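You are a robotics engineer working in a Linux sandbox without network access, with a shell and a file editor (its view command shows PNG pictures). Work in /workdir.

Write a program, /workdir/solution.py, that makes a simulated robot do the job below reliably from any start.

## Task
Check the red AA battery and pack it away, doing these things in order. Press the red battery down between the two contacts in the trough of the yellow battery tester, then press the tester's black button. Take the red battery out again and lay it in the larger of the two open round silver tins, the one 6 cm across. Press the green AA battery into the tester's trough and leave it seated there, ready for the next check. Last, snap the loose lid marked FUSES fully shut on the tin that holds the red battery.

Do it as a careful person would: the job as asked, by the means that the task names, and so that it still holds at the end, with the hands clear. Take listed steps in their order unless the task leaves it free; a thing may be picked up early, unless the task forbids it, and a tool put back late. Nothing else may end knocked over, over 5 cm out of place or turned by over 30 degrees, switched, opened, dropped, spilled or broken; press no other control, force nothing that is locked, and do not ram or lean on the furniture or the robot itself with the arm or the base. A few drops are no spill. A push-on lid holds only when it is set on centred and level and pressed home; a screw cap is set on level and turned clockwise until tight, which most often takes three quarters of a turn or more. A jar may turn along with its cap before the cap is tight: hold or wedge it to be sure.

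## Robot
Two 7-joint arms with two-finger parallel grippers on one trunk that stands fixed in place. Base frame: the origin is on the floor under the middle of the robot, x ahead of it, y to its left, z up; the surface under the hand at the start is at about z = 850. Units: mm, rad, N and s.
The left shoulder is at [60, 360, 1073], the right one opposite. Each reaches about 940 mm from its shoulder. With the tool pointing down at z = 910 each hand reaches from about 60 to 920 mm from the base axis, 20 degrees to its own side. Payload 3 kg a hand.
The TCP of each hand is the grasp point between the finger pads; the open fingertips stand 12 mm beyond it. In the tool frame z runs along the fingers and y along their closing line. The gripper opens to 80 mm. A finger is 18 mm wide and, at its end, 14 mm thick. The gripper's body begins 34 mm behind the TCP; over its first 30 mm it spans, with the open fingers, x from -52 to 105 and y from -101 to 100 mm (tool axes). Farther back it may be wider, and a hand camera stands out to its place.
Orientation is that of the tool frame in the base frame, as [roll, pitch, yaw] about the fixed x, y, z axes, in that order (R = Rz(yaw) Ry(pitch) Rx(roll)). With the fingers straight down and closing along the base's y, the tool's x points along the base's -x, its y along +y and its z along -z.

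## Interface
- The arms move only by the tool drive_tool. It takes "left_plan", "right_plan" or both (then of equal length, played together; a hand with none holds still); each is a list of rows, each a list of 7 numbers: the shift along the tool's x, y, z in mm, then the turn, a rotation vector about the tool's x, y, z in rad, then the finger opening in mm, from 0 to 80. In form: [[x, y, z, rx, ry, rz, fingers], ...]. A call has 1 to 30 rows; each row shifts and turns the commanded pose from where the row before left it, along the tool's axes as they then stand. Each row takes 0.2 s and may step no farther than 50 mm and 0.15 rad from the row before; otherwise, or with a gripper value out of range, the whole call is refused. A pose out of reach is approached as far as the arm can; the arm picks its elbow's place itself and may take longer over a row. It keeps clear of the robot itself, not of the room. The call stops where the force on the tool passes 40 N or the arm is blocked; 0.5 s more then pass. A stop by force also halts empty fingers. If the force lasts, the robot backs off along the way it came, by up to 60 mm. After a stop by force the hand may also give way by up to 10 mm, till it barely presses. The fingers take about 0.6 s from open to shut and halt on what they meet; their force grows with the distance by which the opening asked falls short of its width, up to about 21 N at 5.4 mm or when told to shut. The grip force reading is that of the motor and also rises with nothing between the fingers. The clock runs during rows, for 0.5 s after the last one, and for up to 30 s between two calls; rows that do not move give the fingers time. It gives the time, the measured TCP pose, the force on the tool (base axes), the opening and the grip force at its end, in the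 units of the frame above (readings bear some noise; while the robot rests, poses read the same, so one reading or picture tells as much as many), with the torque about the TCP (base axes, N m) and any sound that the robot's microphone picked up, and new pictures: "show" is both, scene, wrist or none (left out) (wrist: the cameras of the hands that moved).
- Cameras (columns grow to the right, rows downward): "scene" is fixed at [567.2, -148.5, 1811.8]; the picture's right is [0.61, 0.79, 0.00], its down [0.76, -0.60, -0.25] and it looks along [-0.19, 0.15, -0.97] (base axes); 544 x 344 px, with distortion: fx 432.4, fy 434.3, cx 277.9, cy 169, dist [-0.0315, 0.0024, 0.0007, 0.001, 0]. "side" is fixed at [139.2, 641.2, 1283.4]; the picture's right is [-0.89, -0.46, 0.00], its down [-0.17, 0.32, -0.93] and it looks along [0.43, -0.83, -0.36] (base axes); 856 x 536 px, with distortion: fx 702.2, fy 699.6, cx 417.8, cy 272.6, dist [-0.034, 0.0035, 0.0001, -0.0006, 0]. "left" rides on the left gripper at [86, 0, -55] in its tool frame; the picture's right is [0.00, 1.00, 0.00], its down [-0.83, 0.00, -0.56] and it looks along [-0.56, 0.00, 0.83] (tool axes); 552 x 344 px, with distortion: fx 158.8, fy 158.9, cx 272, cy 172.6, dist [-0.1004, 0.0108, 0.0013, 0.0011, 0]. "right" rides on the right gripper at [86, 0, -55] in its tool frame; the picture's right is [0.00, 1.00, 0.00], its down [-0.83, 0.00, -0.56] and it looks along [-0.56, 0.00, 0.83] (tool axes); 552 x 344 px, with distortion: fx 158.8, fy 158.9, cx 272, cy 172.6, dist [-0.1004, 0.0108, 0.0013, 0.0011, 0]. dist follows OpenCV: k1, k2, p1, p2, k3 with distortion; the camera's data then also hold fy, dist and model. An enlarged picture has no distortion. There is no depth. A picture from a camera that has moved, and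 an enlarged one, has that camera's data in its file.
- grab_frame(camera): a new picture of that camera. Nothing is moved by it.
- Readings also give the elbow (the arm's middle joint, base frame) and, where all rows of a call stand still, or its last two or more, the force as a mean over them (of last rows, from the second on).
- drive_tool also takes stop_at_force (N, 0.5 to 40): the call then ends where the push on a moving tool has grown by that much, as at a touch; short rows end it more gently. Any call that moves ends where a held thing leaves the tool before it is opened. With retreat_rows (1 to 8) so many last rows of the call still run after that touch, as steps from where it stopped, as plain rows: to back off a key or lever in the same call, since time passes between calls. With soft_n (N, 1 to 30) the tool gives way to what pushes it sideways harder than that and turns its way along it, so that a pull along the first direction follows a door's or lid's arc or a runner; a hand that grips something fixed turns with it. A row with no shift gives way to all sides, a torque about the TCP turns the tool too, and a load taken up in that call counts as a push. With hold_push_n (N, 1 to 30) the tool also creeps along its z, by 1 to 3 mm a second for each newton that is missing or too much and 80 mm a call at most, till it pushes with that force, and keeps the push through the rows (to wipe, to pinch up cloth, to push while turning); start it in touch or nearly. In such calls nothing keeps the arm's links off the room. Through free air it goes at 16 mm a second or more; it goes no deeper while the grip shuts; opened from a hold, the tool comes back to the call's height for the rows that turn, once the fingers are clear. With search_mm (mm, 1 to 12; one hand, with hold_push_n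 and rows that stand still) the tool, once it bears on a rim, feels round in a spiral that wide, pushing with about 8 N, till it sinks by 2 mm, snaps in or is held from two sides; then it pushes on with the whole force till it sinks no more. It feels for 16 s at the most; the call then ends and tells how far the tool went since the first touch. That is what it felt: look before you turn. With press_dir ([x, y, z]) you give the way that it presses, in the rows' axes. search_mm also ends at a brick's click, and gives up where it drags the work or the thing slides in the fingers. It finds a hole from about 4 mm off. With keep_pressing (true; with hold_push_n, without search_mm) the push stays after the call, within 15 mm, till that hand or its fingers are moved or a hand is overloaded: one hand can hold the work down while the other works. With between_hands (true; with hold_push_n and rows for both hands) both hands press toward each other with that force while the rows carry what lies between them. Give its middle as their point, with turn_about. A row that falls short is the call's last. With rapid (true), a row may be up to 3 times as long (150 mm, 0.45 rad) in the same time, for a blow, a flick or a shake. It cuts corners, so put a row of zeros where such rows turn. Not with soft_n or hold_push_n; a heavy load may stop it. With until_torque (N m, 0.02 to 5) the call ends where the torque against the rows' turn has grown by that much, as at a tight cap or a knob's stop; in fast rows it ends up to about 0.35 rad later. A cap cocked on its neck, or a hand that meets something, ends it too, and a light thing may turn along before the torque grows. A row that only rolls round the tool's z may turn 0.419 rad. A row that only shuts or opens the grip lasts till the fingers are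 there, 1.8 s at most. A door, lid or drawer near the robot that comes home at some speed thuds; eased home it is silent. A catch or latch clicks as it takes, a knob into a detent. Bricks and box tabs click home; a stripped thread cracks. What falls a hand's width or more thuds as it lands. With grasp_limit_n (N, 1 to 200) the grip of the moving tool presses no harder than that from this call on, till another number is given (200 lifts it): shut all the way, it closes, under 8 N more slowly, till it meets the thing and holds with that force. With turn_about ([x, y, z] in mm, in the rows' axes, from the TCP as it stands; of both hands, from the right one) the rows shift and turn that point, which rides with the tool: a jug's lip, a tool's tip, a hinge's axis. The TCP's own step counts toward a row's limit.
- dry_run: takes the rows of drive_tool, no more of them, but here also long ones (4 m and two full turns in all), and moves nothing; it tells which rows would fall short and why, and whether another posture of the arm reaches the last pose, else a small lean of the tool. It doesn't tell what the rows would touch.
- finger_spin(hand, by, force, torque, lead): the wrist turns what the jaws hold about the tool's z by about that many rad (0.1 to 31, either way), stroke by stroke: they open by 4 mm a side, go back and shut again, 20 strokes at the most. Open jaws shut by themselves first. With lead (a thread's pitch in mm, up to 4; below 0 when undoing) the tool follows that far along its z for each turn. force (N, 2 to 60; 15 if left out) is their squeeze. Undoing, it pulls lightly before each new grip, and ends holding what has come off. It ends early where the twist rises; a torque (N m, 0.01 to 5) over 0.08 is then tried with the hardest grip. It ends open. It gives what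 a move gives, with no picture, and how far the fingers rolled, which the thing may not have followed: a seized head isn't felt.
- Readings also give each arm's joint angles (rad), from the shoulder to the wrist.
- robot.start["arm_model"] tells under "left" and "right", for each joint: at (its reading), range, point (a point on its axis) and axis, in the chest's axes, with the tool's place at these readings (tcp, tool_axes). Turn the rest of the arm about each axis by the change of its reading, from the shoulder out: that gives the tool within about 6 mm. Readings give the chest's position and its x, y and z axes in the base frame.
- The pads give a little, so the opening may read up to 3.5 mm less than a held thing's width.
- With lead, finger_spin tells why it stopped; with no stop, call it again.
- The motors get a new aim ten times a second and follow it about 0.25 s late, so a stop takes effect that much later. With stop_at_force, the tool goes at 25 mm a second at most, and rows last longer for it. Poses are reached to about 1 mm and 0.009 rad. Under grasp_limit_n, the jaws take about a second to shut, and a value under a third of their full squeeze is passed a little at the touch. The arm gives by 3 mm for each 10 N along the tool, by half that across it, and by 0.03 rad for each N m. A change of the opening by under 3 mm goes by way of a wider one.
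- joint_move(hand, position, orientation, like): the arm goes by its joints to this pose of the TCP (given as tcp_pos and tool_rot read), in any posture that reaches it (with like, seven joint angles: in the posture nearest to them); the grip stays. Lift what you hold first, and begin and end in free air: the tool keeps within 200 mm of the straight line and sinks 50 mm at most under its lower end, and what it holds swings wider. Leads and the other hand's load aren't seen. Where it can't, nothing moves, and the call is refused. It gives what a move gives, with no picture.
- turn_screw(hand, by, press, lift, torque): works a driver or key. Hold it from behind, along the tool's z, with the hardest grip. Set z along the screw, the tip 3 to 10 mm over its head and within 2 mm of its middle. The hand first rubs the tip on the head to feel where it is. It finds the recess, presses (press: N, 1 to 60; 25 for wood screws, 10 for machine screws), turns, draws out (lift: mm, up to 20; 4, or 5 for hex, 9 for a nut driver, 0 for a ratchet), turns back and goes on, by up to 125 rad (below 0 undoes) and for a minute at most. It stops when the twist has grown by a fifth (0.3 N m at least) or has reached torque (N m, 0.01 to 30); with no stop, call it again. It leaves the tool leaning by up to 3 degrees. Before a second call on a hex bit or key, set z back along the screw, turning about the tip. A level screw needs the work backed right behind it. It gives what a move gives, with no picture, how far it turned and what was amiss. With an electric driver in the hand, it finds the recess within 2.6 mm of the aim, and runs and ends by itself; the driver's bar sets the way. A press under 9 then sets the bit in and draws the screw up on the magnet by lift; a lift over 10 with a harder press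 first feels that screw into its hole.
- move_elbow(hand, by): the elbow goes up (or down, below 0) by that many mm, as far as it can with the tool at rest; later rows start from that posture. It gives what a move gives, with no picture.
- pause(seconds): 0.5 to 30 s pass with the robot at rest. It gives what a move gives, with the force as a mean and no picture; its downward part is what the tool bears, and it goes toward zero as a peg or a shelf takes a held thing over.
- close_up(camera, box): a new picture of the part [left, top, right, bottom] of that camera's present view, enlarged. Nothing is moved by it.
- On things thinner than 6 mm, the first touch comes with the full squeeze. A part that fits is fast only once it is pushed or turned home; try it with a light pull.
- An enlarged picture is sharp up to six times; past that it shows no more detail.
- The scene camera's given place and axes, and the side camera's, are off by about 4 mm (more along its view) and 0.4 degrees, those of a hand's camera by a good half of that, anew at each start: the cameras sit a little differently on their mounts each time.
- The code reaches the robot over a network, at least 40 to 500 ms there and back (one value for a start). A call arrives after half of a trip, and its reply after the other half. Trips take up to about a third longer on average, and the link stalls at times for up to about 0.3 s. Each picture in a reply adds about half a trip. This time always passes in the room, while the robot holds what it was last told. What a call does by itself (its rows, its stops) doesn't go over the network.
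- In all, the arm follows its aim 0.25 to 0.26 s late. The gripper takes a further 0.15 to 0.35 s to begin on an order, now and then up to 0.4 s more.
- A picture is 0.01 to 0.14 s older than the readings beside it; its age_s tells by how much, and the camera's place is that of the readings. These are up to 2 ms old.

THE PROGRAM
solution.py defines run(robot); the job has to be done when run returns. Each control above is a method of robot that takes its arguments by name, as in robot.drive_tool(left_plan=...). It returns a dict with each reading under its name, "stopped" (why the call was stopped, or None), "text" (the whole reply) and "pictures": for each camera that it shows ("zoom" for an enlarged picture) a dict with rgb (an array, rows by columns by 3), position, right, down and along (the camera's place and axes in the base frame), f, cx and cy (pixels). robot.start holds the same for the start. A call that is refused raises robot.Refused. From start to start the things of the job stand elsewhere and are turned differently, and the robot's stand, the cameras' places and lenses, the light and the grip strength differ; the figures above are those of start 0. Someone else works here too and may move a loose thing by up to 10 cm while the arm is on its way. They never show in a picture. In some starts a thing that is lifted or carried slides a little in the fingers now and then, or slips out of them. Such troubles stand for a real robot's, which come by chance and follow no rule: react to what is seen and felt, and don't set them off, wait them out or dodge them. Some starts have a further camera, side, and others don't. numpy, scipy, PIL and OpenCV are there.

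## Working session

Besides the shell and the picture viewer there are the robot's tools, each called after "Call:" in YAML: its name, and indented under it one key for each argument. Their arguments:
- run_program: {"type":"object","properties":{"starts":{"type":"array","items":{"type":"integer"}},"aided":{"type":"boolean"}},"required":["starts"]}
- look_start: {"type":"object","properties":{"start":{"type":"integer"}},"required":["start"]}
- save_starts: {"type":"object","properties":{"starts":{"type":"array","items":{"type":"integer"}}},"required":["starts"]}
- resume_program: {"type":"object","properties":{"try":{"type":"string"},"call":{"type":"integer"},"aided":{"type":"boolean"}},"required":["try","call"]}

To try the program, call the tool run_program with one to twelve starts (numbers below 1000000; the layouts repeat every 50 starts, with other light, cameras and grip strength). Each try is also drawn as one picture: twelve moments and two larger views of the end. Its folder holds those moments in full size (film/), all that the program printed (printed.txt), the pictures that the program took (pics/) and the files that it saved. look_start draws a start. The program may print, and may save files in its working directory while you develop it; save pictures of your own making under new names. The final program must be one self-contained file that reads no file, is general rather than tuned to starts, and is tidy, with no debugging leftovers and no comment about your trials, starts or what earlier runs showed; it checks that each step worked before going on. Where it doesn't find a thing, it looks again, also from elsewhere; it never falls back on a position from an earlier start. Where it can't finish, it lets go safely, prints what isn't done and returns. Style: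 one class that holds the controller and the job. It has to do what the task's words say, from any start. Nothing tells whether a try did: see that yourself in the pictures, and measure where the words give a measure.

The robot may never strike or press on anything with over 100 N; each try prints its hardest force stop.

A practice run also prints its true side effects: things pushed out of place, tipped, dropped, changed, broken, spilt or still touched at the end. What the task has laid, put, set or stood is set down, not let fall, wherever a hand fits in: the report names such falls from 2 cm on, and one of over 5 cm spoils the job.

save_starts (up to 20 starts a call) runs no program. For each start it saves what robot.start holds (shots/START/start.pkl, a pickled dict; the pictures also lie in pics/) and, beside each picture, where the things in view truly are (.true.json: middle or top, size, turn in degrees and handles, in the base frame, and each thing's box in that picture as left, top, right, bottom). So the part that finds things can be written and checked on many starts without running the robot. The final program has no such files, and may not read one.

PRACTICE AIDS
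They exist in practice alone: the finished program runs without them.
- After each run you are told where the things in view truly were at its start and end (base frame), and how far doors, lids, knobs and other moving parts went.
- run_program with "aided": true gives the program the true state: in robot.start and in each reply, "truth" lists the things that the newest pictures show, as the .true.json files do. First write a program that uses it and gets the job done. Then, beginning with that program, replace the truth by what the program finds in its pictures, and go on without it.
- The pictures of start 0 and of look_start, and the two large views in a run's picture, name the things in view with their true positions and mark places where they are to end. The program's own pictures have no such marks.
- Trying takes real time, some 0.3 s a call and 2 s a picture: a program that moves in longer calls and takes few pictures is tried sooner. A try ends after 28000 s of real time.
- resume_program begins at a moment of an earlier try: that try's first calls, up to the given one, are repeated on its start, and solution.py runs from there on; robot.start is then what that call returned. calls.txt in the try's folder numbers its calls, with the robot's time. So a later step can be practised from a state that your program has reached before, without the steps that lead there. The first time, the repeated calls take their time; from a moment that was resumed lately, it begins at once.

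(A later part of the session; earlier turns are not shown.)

```bash
cd /workdir; wc -l dev/main.py; sed -n 1,420p dev/main.py
```

```text
1054 dev/main.py
"""Test the red AA battery, pack it in the large tin, seat the green one and shut the tin.

Things are found by fitting their outlines to the edges that the hand cameras see. Each step
looks before it acts, checks its result, and begins afresh after a setback (a RuntimeError)
such as a slip or a thing that has been moved. Units are mm, rad and N, in the base frame.

A thing's pose is seven numbers: a point, a direction, and how much wider its outline looks.
    tester    middle of the dial     from the trough toward the dial
    battery   its middle             from the silver cap toward the flat end
    tin, lid  middle of the top      out of the top
A hand's stance is (position, yaw, lean), the lean being a rotation vector in the base frame.
"""
import cv2
import numpy as np
from scipy.ndimage import gaussian_filter, gaussian_filter1d, map_coordinates, maximum_filter
from scipy.optimize import least_squares
from scipy.spatial.transform import Rotation

UP = np.array([0.0, 0.0, 1.0])
UPRIGHT = np.zeros(3)
ATTEMPTS = 8

# The robot.
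SIDE = {"left": 1, "right": -1}
OTHER = {"left": "right", "right": "left"}
REACH = 795.0
FINGERTIP = 12.0
TABLE_ABOUT = 850.0

# Heights over the table: of the empty hand, of the looking hand, and under a carried thing.
CLEAR_HEIGHT = 75.0
VIEW_HEIGHT = 100.0
BATTERY_GAP = 35.0
LID_GAP = 47.0

# The batteries.
BATTERIES = ("red", "green")
BATTERY_RADIUS = 7.25
BATTERY_HALF = 25.0
SLEEVE_HALF = 18.75
SLEEVE_SHIFT = 5.55
GRIP_DEPTH = 4.7

# The tester. Places are given from the dial's middle; the shelf is its flat top by the trough.
DIAL_HALF = (19.1, 26.15)
DIAL_HEIGHT = 24.6
SEAT = np.array([-54.3, -12.0, -5.35])
SHELF = np.array([-27.0, -12.0, -0.6])
BUTTON = np.array([0.0, -43.0, 4.4])
BUTTON_TRAVEL = 5.0
TROUGH_LEAN = 0.286

# The tin and its lid.
DISCS = ("tin", "lid")
RIM_RADIUS = 30.05
RIM_HEIGHT = 24.0
TIN_FLOOR = 3.7
LID_RADIUS = 31.1
LID_HEIGHT = 11.0
SHUT_HEIGHT = 25.5
HOOK_TILT = 0.175

# For each thing: the tint it shows in, its half size, the heights at which it may lie level, the
# heights and tilts at which it may lie propped, the step in which turns are tried, and how far a
# fit may take each number of its pose.
BATTERY_LOOKS = {"size": 26, "levels": (7.25, 19.25, 31.25), "props": ((20, 0.45),), "step": 0.1,
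                 "spread": (3, 3, 3, 0.1, 0.1, 0.05, 0.4)}
LOOKS = {
    "red": {"tint": "red", **BATTERY_LOOKS},
    "green": {"tint": "green", **BATTERY_LOOKS},
    "tester": {"tint": "white", "size": 34, "levels": (DIAL_HEIGHT,), "props": (), "step": 0.06,
               "spread": (3, 3, 0, 0.05, 0.05, 0, 0.1)},
    "tin": {"tint": "silver", "size": 32, "levels": (RIM_HEIGHT,), "props": (), "step": 0.4,
            "spread": (3, 3, 0, 0, 0, 0, 0.1)},
    "lid": {"tint": "silver", "size": 32, "levels": (11, 26, 35), "props": ((24, 0.5), (28, 0.22)), "step": 0.4,
            "spread": (3, 3, 3, 0.1, 0.1, 0, 0.02)},
}

# The coloured patch by which a thing is first picked out: its tint, least strength and radius.
PATCHES = {"red": ("red", 0.65, 5), "green": ("green", 0.2, 5), "tester": ("yellow", 0.45, 22)}


def unit(vectors):
    return vectors / np.linalg.norm(vectors, axis=-1, keepdims=True)


def heading(yaw):
    return np.array([np.cos(yaw), np.sin(yaw), 0.0])


def bearing(vector):
    return np.arctan2(vector[1], vector[0])


def apart(first, second):
    """Level distance between two points."""
    return np.linalg.norm(first[..., :2] - second[..., :2], axis=-1)


def orient(yaw, lean):
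    """The tool's rotation in a stance; its camera looks down and along the heading."""
    return Rotation.from_rotvec(lean) * Rotation.from_euler("xyz", [np.pi, 0, np.pi + yaw])


def grid(centre, half, cell):
    """A level square of points."""
    steps = cell * np.arange(-round(half / cell), round(half / cell) + 1)
    return centre + np.stack(np.meshgrid(steps, steps, [0.0], indexing="ij"), -1)[:, :, 0]


def require(condition, trouble):
    if not condition:
        raise RuntimeError(trouble)


class Job:
    """The controller of the two arms, and the job that it does with them."""

    def __init__(self, robot):
        self.robot = robot
        self.reading = robot.start
        self.table = TABLE_ABOUT
        self.table_felt = False
        self.aim, self.opening, self.lens, self.mount = {}, {}, {}, {}
        for hand in SIDE:
            self.hand = hand
            self.aim[hand] = self.measured_stance()
            self.opening[hand] = 80.0
            position, rotation = self.tool()
            view = self.make_view(robot.start["pictures"][hand], hand)
            self.lens[hand] = {**view, "eye": rotation.inv().apply(view["eye"] - position),
                               "axes": rotation.inv().apply(view["axes"])}
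        self.known = {}
        self.last_view = {}
        self.origin = {}
        self.held = None
        self.snapped = False
        self.jammed = False

    # ---------------------------------------------------------------- pictures

    def call(self, control, **arguments):
        """Use one of the robot's controls and listen for the lid's snap."""
        reply = getattr(self.robot, control)(**arguments)
        self.snapped |= any("heard" in line and "snap" in line for line in reply["text"].splitlines())
        return reply

    def make_view(self, picture, camera):
        view = {
            "rgb": picture["rgb"].astype(np.float32),
            "eye": np.array(picture["position"], float),
            "axes": np.array([picture["right"], picture["down"], picture["along"]], float),
            "focal": np.array([picture["f"], picture.get("fy", picture["f"])]),
            "middle": np.array([picture["cx"], picture["cy"]]),
            "dist": picture.get("dist", np.zeros(5)),
        }
        return self.remount(view, self.mount.get(camera, np.zeros(6)))

    @staticmethod
    def remount(view, mount):
        """Correct a view by the shift and the turn with which its camera sits on the mount."""
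        return {**view, "eye": view["eye"] + mount[:3] @ view["axes"],
                "axes": Rotation.from_rotvec(mount[3:]).as_matrix() @ view["axes"]}

    @staticmethod
    def project(view, points):
        local = (points - view["eye"]) @ view["axes"].T
        depth = np.maximum(local[..., 2], 1.0)
        x, y = local[..., 0] / depth, local[..., 1] / depth
        k1, k2, p1, p2, k3 = view["dist"]
        r2 = x * x + y * y
        gain = 1 + r2 * (k1 + r2 * (k2 + r2 * k3))
        bent = [x * gain + 2 * p1 * x * y + p2 * (r2 + 2 * x * x),
                y * gain + 2 * p2 * x * y + p1 * (r2 + 2 * y * y)]
        return view["middle"] + view["focal"] * np.stack(bent, -1)

    def zoom(self, centre, half, camera=None):
        """An enlarged view of a level disc, or None if it lies outside the camera's field."""
        camera = camera or self.hand
        position, rotation = self.tool(camera)
        lens = self.lens[camera]
        lens = {**lens, "eye": position + rotation.apply(lens["eye"]), "axes": rotation.apply(lens["axes"])}
        rim = np.array([centre + half * heading(yaw) for yaw in np.linspace(0, 2 * np.pi, 24)])
        pixels = np.clip(self.project(lens, rim), 0, np.array(lens["rgb"].shape[1::-1]) - 1)
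        if np.ptp(pixels, axis=0).min() < 10:
            return None
        box = [int(value) for value in (*pixels.min(0), *pixels.max(0))]
        return self.make_view(self.call("close_up", camera=camera, box=box)["pictures"]["zoom"], camera)

    @staticmethod
    def tinted(view, tint):
        """An image that is about one higher on things of this tint than around them."""
        red, green, blue = cv2.split(cv2.GaussianBlur(view["rgb"], (0, 0), 0.7) + 4)
        if tint == "white":
            return blue / np.percentile(blue, 90)
        more, less, contrast = {
            "red": (red, np.maximum(green, blue), 0.5),
            "green": (green, np.maximum(red, blue), 0.4),
            "yellow": (np.minimum(red, green), blue, 0.7),
            "silver": (blue, red, 0.2),
        }[tint]
        return (more - less) / (more + less) / contrast

    def sample(self, view, image, points):
        """The image's values at points in the room; NaN outside the picture."""
        pixels = self.project(view, points)
        return map_coordinates(image, [pixels[..., 1], pixels[..., 0]], order=1, cval=np.nan)

    # ---------------------------------------------------------------- outlines

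    @staticmethod
    def outline(name, pose, eye):
        """Points on a thing's visible edges, with the outward and the lengthwise way at each."""
        centre, direction, swell = pose[:3], unit(pose[3:6]), pose[6]
        if name == "tester":
            axes = direction, np.cross(UP, direction)
            run = np.linspace(-1, 1, 25)[:, None]
            sides = [(k, sign) for k in (0, 1) for sign in (-1, 1)]
            points = [sign * (DIAL_HALF[k] + swell) * axes[k] + run * (DIAL_HALF[1 - k] - 2) * axes[1 - k]
                      for k, sign in sides]
            outward = np.repeat([sign * axes[k] for k, sign in sides], len(run), axis=0)
            return centre + np.vstack(points), outward, np.cross(UP, outward)
        if name in BATTERIES:
            across = unit(np.cross(direction, eye - centre))
            run = np.linspace(-1, 1, 15)[:, None]
            arc = np.cos(0.8 * run) * np.cross(across, direction) + np.sin(0.8 * run) * across
            points = [sign * SLEEVE_HALF * direction + BATTERY_RADIUS * arc for sign in (-1, 1)]
            points += [sign * (BATTERY_RADIUS - 0.5 + swell) * across + run * (SLEEVE_HALF - 2) * direction
                       for sign in (-1, 1)]
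            outward = np.repeat([-direction, direction, -across, across], len(run), axis=0)
            lengthwise = [np.cross(direction, arc)] * 2 + [np.tile(direction, (2 * len(run), 1))]
            return centre + SLEEVE_SHIFT * direction + np.vstack(points), outward, np.vstack(lengthwise)
        first = unit(np.cross([0.0, 1.0, 0.0], direction))
        angles = np.linspace(0, 2 * np.pi, 120, endpoint=False)[:, None]
        outward = np.cos(angles) * first + np.sin(angles) * np.cross(direction, first)
        radius = RIM_RADIUS if name == "tin" else LID_RADIUS
        return centre + (radius + swell) * outward, outward, np.cross(direction, outward)

    def match(self, view, image, name, poses, half, cell=0.7):
        """Slide the outlines of poses that share their point over a level square.

        Gives the best pose at each spot of the square, and its score.
        """
        centre, eye = poses[0][:3], view["eye"]
        spots = grid(centre, half, cell)
        plan = gaussian_filter(self.sample(view, image, spots), 1.0)
        slopes = np.nan_to_num(np.array(np.gradient(plan), np.float32)) / cell
        slopes /= np.hypot(*slopes) + 0.08
        scores = np.zeros((len(poses), *plan.shape), np.float32)
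        for pose, score in zip(poses, scores):
            points, outward, _ = self.outline(name, pose, eye)
            flat = eye + (points - eye) * (centre[2] - eye[2]) / (points[:, 2:] - eye[2])
            index = np.round((flat - centre)[:, :2] / cell).astype(int)
            size = np.abs(index).max()
            for k in (0, 1):
                kernel = np.zeros((2 * size + 1, 2 * size + 1), np.float32)
                np.add.at(kernel, tuple((index + size).T), -outward[:, k] / len(points))
                score += cv2.filter2D(slopes[k], -1, kernel, borderType=cv2.BORDER_CONSTANT)
        return np.dstack([spots, np.array(poses)[scores.argmax(0), 3:]]), scores.max(0)

    def trace(self, view, image, name, pose, reach):
        """Find the edges near an outline, each as a plane through the camera."""
        points, outward, lengthwise = self.outline(name, pose, view["eye"])
        step, margin = 0.1, 10
        count = round(reach / step) + margin
        offsets = step * np.arange(-count, count + 1)
        profiles = self.sample(view, image, points[:, None] + offsets[:, None] * outward[:, None])
        falls = np.nan_to_num(-gaussian_filter1d(profiles, 2.0, axis=1, order=1))[:, margin:-margin] / step
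        peaks = falls.argmax(1)
        found = points + offsets[margin + peaks][:, None] * outward
        return {
            "view": view, "image": image,
            "planes": unit(np.cross(found - view["eye"], lengthwise)) @ view["axes"].T,
            "good": (peaks > 0) & (peaks < falls.shape[1] - 1) & (falls.max(1) > 0.12),
        }

    def gaps(self, name, pose, edges, view=None):
        """How far an outline lies from traced edges."""
        view = view or edges["view"]
        points = self.outline(name, pose, view["eye"])[0]
        return np.sum((points - view["eye"]) @ view["axes"].T * edges["planes"], axis=1)

    def fit(self, name, guess, traces, spread, tolerance):
        """The pose near a guess that best suits traced edges; gaps over the tolerance count less."""
        def errors(change):
            gaps = np.concatenate([self.gaps(name, guess + change * spread, edges)[edges["good"]]
                                   for edges in traces])
            softened = np.sign(gaps) * tolerance * np.sqrt(np.log1p((gaps / tolerance) ** 2))
            return np.concatenate([softened / 0.3, change])

        pose = guess + least_squares(errors, np.zeros(7), method="lm").x * spread
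        pose[3:6] = unit(pose[3:6])
        return pose

    def refine(self, name, pose, traces, spread, reaches):
        """Trace and fit in turn. Gives the pose, the edges, and the least share of them that agree."""
        for reach in reaches:
            traces = [self.trace(edges["view"], edges["image"], name, pose, reach) for edges in traces]
            pose = self.fit(name, pose, traces, spread, 0.3)
        for edges in traces:
            edges["good"] &= np.abs(self.gaps(name, pose, edges)) < 0.6
        return pose, traces, min(edges["good"].mean() for edges in traces)

    def right_way_round(self, view, name, pose):
        """Settle the half turn that the outline of a battery or of the dial leaves open."""
        def yellow_case(option):
            case = self.on_tester(np.array([[-30, -12, 0], [-45, -12, 0], [-34, 20, 0], [-34, -44, 0]]), option)
            return self.sample(view, self.tinted(view, "yellow"), case).mean()

        def shiny_cap(option):
            across = unit(np.cross(option[3:6], view["eye"] - option[:3]))
            run = np.linspace(-1, 1, 21)[:, None, None]
            arc = np.sqrt(1 - run ** 2) * np.cross(across, option[3:6]) + 1.2 * run * across
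            cap = option[:3] + np.linspace(-21, -15.5, 8)[:, None] * option[3:6] + BATTERY_RADIUS * arc
            glint = np.diff(np.log(self.sample(view, gaussian_filter(view["rgb"].sum(2), 0.7), cap) + 12).mean(1))
            return self.sample(view, self.tinted(view, "silver"), cap[6:15]).mean() + 10 * np.abs(glint).mean()

        if name in DISCS:
            return pose
        shift, evidence = (0, yellow_case) if name == "tester" else (2 * SLEEVE_SHIFT, shiny_cap)
        turned = np.r_[pose[:3] + shift * pose[3:6], -pose[3:6], pose[6]]
        return max(pose, turned, key=lambda option: np.nan_to_num(evidence(option), nan=-1))

    def reads_fuses(self, view, pose):
        """Whether the word FUSES is written across a disc, at any turn."""
        word = np.zeros((80, 260), np.uint8)
        cv2.putText(word, "FUSES", (10, 65), cv2.FONT_HERSHEY_SIMPLEX, 2, 255, 5)
        left, top, width, height = cv2.boundingRect(word)
        word = cv2.resize(word[top:top + height, left:left + width], (64, 15), interpolation=cv2.INTER_AREA)
        word = gaussian_filter(-np.pad(word, 4).astype(np.float32), 1.2)
        face = pose[:3] + grid(np.zeros(3), 24, 0.5) @ Rotation.align_vectors([UP], [pose[3:6]])[0].as_matrix()
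        plan = gaussian_filter(np.nan_to_num(self.sample(view, view["rgb"][..., 0], face)), 1.0)
        middle = len(plan) // 2
        for degrees in range(0, 360, 4):
            turned = cv2.warpAffine(plan, cv2.getRotationMatrix2D((middle, middle), degrees, 1), plan.shape)
            if cv2.matchTemplate(turned[middle - 18:middle + 19], word, cv2.TM_CCOEFF_NORMED).max() > 0.55:
                return True
        return False

    # ---------------------------------------------------------------- finding things

    def likely_poses(self, name, place, height, tilt):
        """The ways in which a thing may lie at a place, at one height and tilt."""
        turns = np.arange(0, 2 * np.pi if tilt else np.pi, LOOKS[name]["step"])
        if name in DISCS:
            turns, tilt = turns if tilt else [0], np.pi / 2 - tilt
        return [np.r_[place[:2], self.table + height, np.cos(tilt) * heading(turn) + np.sin(tilt) * UP, 0]
                for turn in turns]

    def sight(self, name, guess, afresh=False, camera=None):
        """Measure a thing in one enlarged view. Gives its pose and edges, or None twice.

        Afresh, only the guess's place is used, and the thing is tried level, then propped.
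        Otherwise a battery is taken to be at the guess's height, which one view hardly tells.
        """
        looks = LOOKS[name]
        half = looks["size"] + (45 if afresh else 22)
        view = self.zoom(guess[:3], half, camera)
        if view is None:
            return None, None
        image = self.tinted(view, looks["tint"])
        spread = np.array(looks["spread"], float)
        if not self.table_felt:
            spread[2] = 10
        if afresh:
            doubts = (-20, 0, 20) if name == "tester" and not self.table_felt else (0,)
            level = [(height + doubt, 0) for height in looks["levels"] for doubt in doubts]
            rounds = [[self.likely_poses(name, guess, *rest) for rest in rests] for rests in (level, looks["props"])]
        else:
            spread[2] *= name not in BATTERIES
            heights = guess[2] - np.array((0, 2, 4, 6) if name == "lid" else (0,))
            heights = [self.table + looks["levels"][0]] if name in ("tester", "tin") and self.table_felt else heights
            rounds = [[[np.r_[guess[:2], height, guess[3:]]] for height in heights]]
        for groups in filter(None, rounds):
            poses, scores = max((self.match(view, image, name, group, half) for group in groups),
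                                key=lambda result: result[1].max())
            pose = poses.reshape(-1, 7)[scores.argmax()]
            if scores.max() < 0.25:
                continue
            if afresh:
                pose = self.right_way_round(view, name, pose)
            pose, (edges,), share = self.refine(name, pose, [{"view": view, "image": image}], spread, (4, 2, 1))
            if not afresh and share >= 0.55:
                return pose, edges
            if share >= 0.68 and (name not in DISCS or self.reads_fuses(view, pose) == (name == "lid")):
                return pose, edges
        return None, None

    def scan(self, name, camera):
        """Look for a thing in a camera's whole field, checking the likeliest places enlarged."""
        view = self.make_view(self.call("grab_frame", camera=camera)["pictures"][camera], camera)
        centre, half, cell = np.array([500, 0, self.table + 15]), 600, 1.5
        if name in DISCS:
            spots, scores = self.match(view, self.tinted(view, "silver"), name, [np.r_[centre, UP, 0]], half, cell)
            scores -= 0.15
        else:
            tint, level, blur = PATCHES[name]
            spots = grid(centre, half, cell)
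            mask = (self.sample(view, self.tinted(view, tint), spots) > level).astype(np.float32)
            scores = gaussian_filter(mask, blur) - gaussian_filter(mask, 2.5 * blur) - 0.05
        nearest = np.minimum(*(apart(spots, self.shoulder(hand)) for hand in SIDE))
        peaks = (scores == maximum_filter(scores, 31)) & (scores > 0) & (nearest < REACH + 40) & (spots[..., 0] > 250)
        for spot in spots[peaks][np.argsort(-scores[peaks])[:5]]:
            pose, edges = self.sight(name, spot, afresh=True, camera=camera)
            if pose is not None:
                self.known[name], self.last_view[name] = pose, edges["view"]
                return True
        return False

    def lookouts(self):
        """Give one camera after another to search with, moving to new viewpoints in between."""
        yield self.hand
        here = self.aim[self.hand][0].copy()
        if not self.held:
            here = self.within_reach(np.r_[here[:2], self.table + 190], 40)
        for turn in (0, -2, 2):
            self.travel(here, self.middle_yaw(here) + turn, opening=None if self.held else 80)
            yield self.hand
        if self.held:
            return
```

```bash
cd /workdir; sed -n 420,760p dev/main.py
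```

```text
            return
        for hand in (self.hand, OTHER[self.hand]):
            self.use(hand)
            for ahead, aside in ((500, 100), (500, 380), (700, 220)):
                self.travel(np.array([ahead, aside * SIDE[hand], self.table + 220]), 0, opening=80)
                yield hand

    def place(self, name):
        """A thing's pose as last seen; it is searched for if it has been lost."""
        found = name in self.known or any(self.scan(name, camera) for camera in self.lookouts())
        require(found, f"{name}: not found")
        return self.known[name]

    def refresh(self, name):
        """Measure a thing again where it was, and forget it if it is gone. Tells whether it has stayed."""
        before = self.known.pop(name)
        pose, edges = self.sight(name, before)
        if pose is None:
            return False
        self.known[name], self.last_view[name] = pose, edges["view"]
        return apart(pose, before) < 5

    def approach(self, name, stance, opening=None):
        """Go to the stance that belongs to a thing's pose, following the thing if it has been moved."""
        for _ in range(4):
            self.travel(*stance(self.place(name)), opening=opening)
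            if self.refresh(name):
                return self.known[name]
        raise RuntimeError(f"{name}: not where it was seen")

    def locate(self, name, goal=None):
        """Find a battery or the lid, with its height and tilt, from two viewpoints above it."""
        for turn in (0, -1.4, 1.2, -2.4):
            self.choose_hand(name, goal)
            pose, traces = self.known.pop(name), []
            yaw = bearing(pose[:3] - self.shoulder()) + turn * SIDE[self.hand]
            above = np.r_[pose[:2], self.table + VIEW_HEIGHT] + 55 * heading(yaw)
            for aside in (-28, 28):
                self.travel(self.within_reach(above + aside * heading(yaw + np.pi / 2), 10), yaw, opening=80)
                seen, edges = self.sight(name, pose) if traces else (None, None)
                if seen is None:
                    seen, edges = self.sight(name, pose, afresh=True)
                if seen is None or traces and seen[3:6] @ pose[3:6] < 0:
                    break
                pose, traces = seen, traces + [edges]
            else:
                spread = np.array(LOOKS[name]["spread"])
                pose = self.fit(name, pose, traces, 3 * spread, 10)
                pose, traces, share = self.refine(name, pose, traces, spread, (2, 1))
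                if share > 0.55 and pose[2] > self.table + 3:
                    self.known[name], self.last_view[name] = pose, traces[0]["view"]
                    return pose
        raise RuntimeError(f"{name}: not seen clearly")

    def calibrate(self):
        """Work out how the hand's camera really sits, from views of the tester's dial."""
        dial, traces = self.place("tester"), []
        outward = bearing(dial[:3] - self.shoulder())
        for turn, height in ((-2.4, 55), (-1.2, 70), (-0.3, 170), (0.6, 80)):
            position = self.within_reach(dial[:3] - 40 * heading(outward) + height * UP, 10)
            self.travel(position, outward + turn * SIDE[self.hand], opening=80)
            pose, edges = self.sight("tester", dial, afresh=not traces)
            if pose is None:
                del self.known["tester"]
                raise RuntimeError("tester: not where it was seen")
            dial, traces = pose, traces + [edges]

        def solve(height_spread):
            spread = np.array([3, 3, 3, 0.006, 0.006, 0.006, 20, 20, height_spread, 0.1, 0.1, 0, 0.05])
            guess = np.r_[np.zeros(6), dial[:2], self.table + DIAL_HEIGHT, dial[3:6], 0]

            def errors(change):
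                mount, pose = np.split(guess + change * spread, [6])
                gaps = [self.gaps("tester", pose, edges, self.remount(edges["view"], mount))[edges["good"]]
                        for edges in traces]
                return np.concatenate(gaps + [change])

            result = least_squares(errors, np.zeros(13), method="lm")
            mount, pose = np.split(guess + result.x * spread, [6])
            self.known["tester"] = np.r_[pose[:3], unit(pose[3:6]), 0]
            require(np.std(result.fun[:-13]) < 0.5, "tester: it moved while it was being measured")
            return mount

        if not self.table_felt:
            solve(20)
            self.feel_table()
        self.mount[self.hand] = solve(0)

    def feel_table(self):
        """Take the table's height from a light touch on a bare corner of the tester's top."""
        spot = self.on_tester(SHELF + [0, -18, FINGERTIP])
        self.travel(spot + 20 * UP, self.easy_yaw(spot, bearing(self.known["tester"][3:6])), opening=0)
        require(self.touch(spot - 12 * UP, 2.5), "tester: its top was not felt")
        self.table = self.tool()[0][2] - FINGERTIP - SHELF[2] - DIAL_HEIGHT
        self.table_felt = True
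        self.shift(20 * UP)

    def on_tester(self, offset, tester=None):
        """The place in the room of a place on the tester."""
        tester = self.place("tester") if tester is None else tester
        return tester[:3] + offset @ np.array([tester[3:6], np.cross(UP, tester[3:6]), UP])

    def in_trough(self, battery):
        """Whether a battery lies between the tester's contacts; it has some play there."""
        across = self.place("tester")[3:6]
        axes = np.array([across, np.cross(UP, across), UP])
        placed = np.abs(axes @ (battery[:3] - self.on_tester(SEAT))) < (6, 6, 3)
        aligned = np.abs(axes @ battery[3:6]) < (0.2, 2, 0.12)
        return placed.all() and aligned.all()

    def in_tin(self, battery):
        """Whether a battery, just located, lies flat on the floor of the tin."""
        if battery[2] > self.table + TIN_FLOOR + BATTERY_RADIUS + 4 or abs(battery[5]) > 0.12:
            return False
        tin, edges = self.sight("tin", battery, afresh=True)
        if tin is None:
            return False
        self.known["tin"], self.last_view["tin"] = tin, edges["view"]
        return apart(battery, tin) < 17

    def on_tin(self, lid):
        """Whether the lid sits level over the tin's rim."""
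        level = np.hypot(*lid[3:5]) < 0.09 and abs(lid[2] - self.table - SHUT_HEIGHT - 1) < 4
        return level and apart(lid, self.known.get("tin", lid)) < 25

    def clear_yaw(self, name, beyond=0):
        """A yaw at which the open fingers, and the lid held beyond a round thing, are over bare table."""
        centre, view = self.known[name][:3], self.last_view[name]
        around = np.array([centre + radius * heading(yaw) for radius in (45, 55, 65) for yaw in np.arange(0, 6.28, 0.1)])
        images = [self.tinted(view, tint) for tint in ("silver", "red", "yellow")]
        table = [np.nanmedian(self.sample(view, image, around)) for image in images]
        zone = [(ahead, sign * aside) for ahead in range(-14, 15, 4) for aside in range(39, 64, 4) for sign in (-1, 1)]
        zone += [(ahead, aside) for ahead in range(40, beyond + 32, 6) for aside in range(-30, 31, 10)]

        def cost(yaw):
            points = centre + np.array(zone) @ [heading(yaw), heading(yaw + np.pi / 2)]
            unlike = [np.abs(self.sample(view, image, points) - usual) for image, usual in zip(images, table)]
            stretch = apart(centre + beyond * heading(yaw), self.shoulder()) - REACH
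            return np.mean(np.max(unlike, axis=0) > 0.5) + 0.02 * abs(yaw - outward) + max(stretch, 0)

        outward = bearing(centre - self.shoulder())
        return min(outward + SIDE[self.hand] * np.arange(-2.4, 1.7, 0.2), key=cost)

    # ---------------------------------------------------------------- moving the arms

    def shoulder(self, hand=None):
        return np.array([60.0, 360.0 * SIDE[hand or self.hand], 0.0])

    def tool(self, hand=None):
        """The measured position and rotation of a hand."""
        hand = hand or self.hand
        return (np.array(self.reading[f"{hand}_tcp_pos"], float),
                Rotation.from_euler("xyz", self.reading[f"{hand}_tool_rot"]))

    def width(self):
        return self.reading[f"{self.hand}_width"]

    def measured_stance(self):
        position, rotation = self.tool()
        lean = Rotation.align_vectors([rotation.apply(UP)], [-UP])[0]
        yaw = bearing((lean.inv() * rotation).apply([-1, 0, 0]))
        return position, self.easy_yaw(position, yaw, 2 * np.pi), lean.as_rotvec()

    def middle_yaw(self, position):
        """The yaw at which the wrist is in the middle of its range."""
        return bearing(position[:3] - self.shoulder()) - 0.79 * SIDE[self.hand]

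    def easy_yaw(self, position, yaw, period=np.pi):
        """Of the yaws that differ by whole periods, the one that strains the wrist least."""
        middle = self.middle_yaw(position)
        return middle + (yaw - middle + period / 2) % period - period / 2

    def within_reach(self, position, margin):
        excess = max(apart(position, self.shoulder()) - REACH + margin, 0)
        return position - excess * heading(bearing(position - self.shoulder()))

    def drive(self, way, step, opening=None, rest=0, **options):
        """Drive the hand through stances in one go. Tells whether it was stopped."""
        hand = self.hand
        self.opening[hand] = self.opening[hand] if opening is None else opening
        rows = []
        for begin, end in zip([self.aim[hand]] + way, way):
            shift, spin, tilt = (later - earlier for earlier, later in zip(begin, end))
            count = int(max(np.linalg.norm(shift) / step, (abs(spin) + np.linalg.norm(tilt)) / 0.145) + 0.999) or 1
            turns = [orient(begin[1] + part * spin, begin[2] + part * tilt) for part in np.linspace(0, 1, count + 1)]
            rows += [np.r_[before.inv().apply(shift / count), (before.inv() * after).as_rotvec()]
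                     for before, after in zip(turns, turns[1:])]
        rows = [[*map(float, row), float(self.opening[hand])] for row in rows + [np.zeros(6)] * rest]
        for first in range(0, len(rows), 30):
            self.reading = self.call("drive_tool", **{f"{hand}_plan": rows[first:first + 30]}, **options)
            if self.reading["stopped"]:
                break
        stopped = bool(self.reading["stopped"])

        # Rows are relative, so the commanded stance is tracked here and kept true to the readings.
        position, rotation = self.tool()
        target, yaw, lean = way[-1]
        if (rotation * orient(yaw, lean).inv()).magnitude() > 0.015:
            self.aim[hand] = self.measured_stance()
        elif stopped or "hold_push_n" in options or np.linalg.norm(position - target) > 4:
            self.aim[hand] = position, yaw, lean
        else:
            self.aim[hand] = target + 0.3 * (position - target), yaw, lean
        if self.held and self.width() < self.held["width"] - 5:
            name, self.held = self.held["name"], None
            raise RuntimeError(f"{name}: slipped out of the fingers")
        return stopped

    def move(self, *way, step=20, opening=None):
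        """Move through free air and make sure of arriving."""
        way = list(way)
        for _ in range(3):
            require(not self.drive(way, step, opening, rest=1), self.reading["stopped"])
            if np.linalg.norm(self.tool()[0] - way[-1][0]) <= 4:
                return
            way = way[-1:]
        raise RuntimeError(f"{self.hand} hand: it can't get to {np.round(way[-1][0])}")

    def shift(self, offset):
        position, yaw, lean = self.aim[self.hand]
        self.move((position + offset, yaw, lean), step=12)

    def travel(self, target, yaw, lean=UPRIGHT, via=(), opening=None):
        """Go up, across and down to a stance; a carried thing is kept low and moved gently."""
        position, *attitude = self.aim[self.hand]
        safe = self.carry_height() if self.held else self.table + CLEAR_HEIGHT
        way = [(np.r_[position[:2], safe], *attitude)] if position[2] < safe - 3 else []
        way += [(np.r_[place[:2], max(target[2], safe)], yaw, lean) for place in (*via, target)]
        if target[2] < safe - 0.1:
            way.append((target, yaw, lean))
        self.move(*way, step=20 if self.held else 45, opening=opening)

    def touch(self, target, force):
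        """Feel toward a position, slowly at the last. Tells whether the hand met something."""
        position, yaw, lean = self.aim[self.hand]
        backs = np.arange(min(np.linalg.norm(target - position), 12) // 1.5, -1, -1) * 1.5
        way = [(target + back * unit(position - target), yaw, lean) for back in backs]
        return self.drive(way, 3, stop_at_force=force)

    def push(self, force, seconds):
        """Press along the fingers with a force. Gives the height of the fingertips over the table."""
        self.drive([self.aim[self.hand]], 3, rest=round(seconds / 0.2), hold_push_n=force)
        return self.tool()[0][2] - FINGERTIP - self.table

    def fingers(self, opening):
        self.drive([self.aim[self.hand]], 3, opening)

    def park(self, hand):
        """Put an empty hand well out of the other's way."""
        self.hand = hand
        rest = np.array([430, 400 * SIDE[hand], self.table + 240])
        if np.linalg.norm(self.aim[hand][0] - rest) > 20:
            self.travel(rest, 0)

    def use(self, hand):
        self.park(OTHER[hand])
        self.hand = hand

    def choose_hand(self, name, goal):
        """Change to a calibrated hand that reaches a thing and, if one does, its goal too."""
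        places = [self.place(name)]
        if goal in self.known:
            places.append(self.on_tester(SEAT) if goal == "tester" else self.known[goal])

        def cost(hand):
            excess = [max(apart(place, self.shoulder(hand)) - REACH + 25, 0) for place in places]
            return 10 * excess[0] + sum(excess) + (hand != self.hand) + apart(places[0], self.shoulder(hand)) / 1e4

        hand = min(SIDE, key=cost)
        self.use(hand)
        if hand not in self.mount:
            self.calibrate()

    # ---------------------------------------------------------------- holding things

    def grasp(self, name, pose, width):
        """Shut the fingers on a thing and note how it lies between them."""
        self.fingers(0)
        require(abs(self.width() - width) < 4, f"{name}: the fingers missed it")
        self.known.pop(name, None)
        self.held = {"name": name, "width": self.width()}
        self.note_hold(pose)

    def note_hold(self, pose):
        position, rotation = self.tool()
        self.held.update(offset=rotation.inv().apply(pose[:3] - position) * [1, 0, 1],
                         direction=rotation.inv().apply(pose[3:6]))

    def carry_height(self):
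        """The hand's height at which the lowest point of the held thing passes over the work."""
        depth, direction = self.held["offset"][2], self.held["direction"]
        if self.held["name"] == "lid":
            return self.table + LID_GAP + depth + LID_HEIGHT + LID_RADIUS * np.hypot(*direction[:2])
        return self.table + BATTERY_GAP + depth + BATTERY_RADIUS + BATTERY_HALF * abs(direction[2])

    def held_pose(self):
        position, rotation = self.tool()
        return np.r_[position + rotation.apply(self.held["offset"]), rotation.apply(self.held["direction"]), 0]

    def check_hold(self):
        """Measure how the held thing lies in the fingers now, since it may have slid."""
        name, before = self.held["name"], self.held_pose()
        pose, edges = self.sight(name, before)
        require(pose is not None, f"{name}: it lies askew in the fingers")
        if name in BATTERIES:
            # A battery slides toward the fingertips, so follow the line of sight back to below its place.
            eye, ahead = edges["view"]["eye"], self.tool()[1].apply([1, 0, 0])
            pose[:3] = eye + (pose[:3] - eye) * ((before[:3] - eye) @ ahead) / ((pose[:3] - eye) @ ahead)
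        self.note_hold(pose)

    def holding_at(self, point, yaw, lean=UPRIGHT):
        """The stance that brings the held thing's point to a place."""
        return point - orient(yaw, lean).apply(self.held["offset"]), yaw, lean

    def holding_over(self, place, yaw, lean=UPRIGHT):
        """The stance that carries the held thing over a place."""
        return np.r_[self.holding_at(place[:3], yaw, lean)[0][:2], self.carry_height()], yaw, lean

    def release(self, play):
        """Open the fingers a little and draw them straight back, noting where the thing is left."""
        name, opening = self.held["name"], self.held["width"] + play
        self.known[name], self.held = self.held_pose(), None
        self.fingers(opening)
        self.shift(self.tool()[1].apply([0, 0, -30]))

    def set_down(self, surface, yaw):
        """Carry the held thing to a place on a level surface and lower it till it rests there."""
        height = LID_HEIGHT if self.held["name"] == "lid" else BATTERY_RADIUS
        self.travel(*self.holding_over(surface, yaw))
        felt = self.touch(self.holding_at(surface + (height - 5) * UP, yaw)[0], 2)
        require(felt, "nothing was felt under the held thing")

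    def to_shelf(self):
        """Rest the held battery on the tester's top, parallel to the trough."""
        shelf = self.on_tester(SHELF)
        lengthwise = abs(self.held["direction"][1]) < 0.7
        self.set_down(shelf, self.easy_yaw(shelf, bearing(self.known["tester"][3:6]) + lengthwise * np.pi / 2))

    def let_go(self):
        """After a setback, put down what is held where it is safe, and lift the hand clear."""
        def put_back():
```

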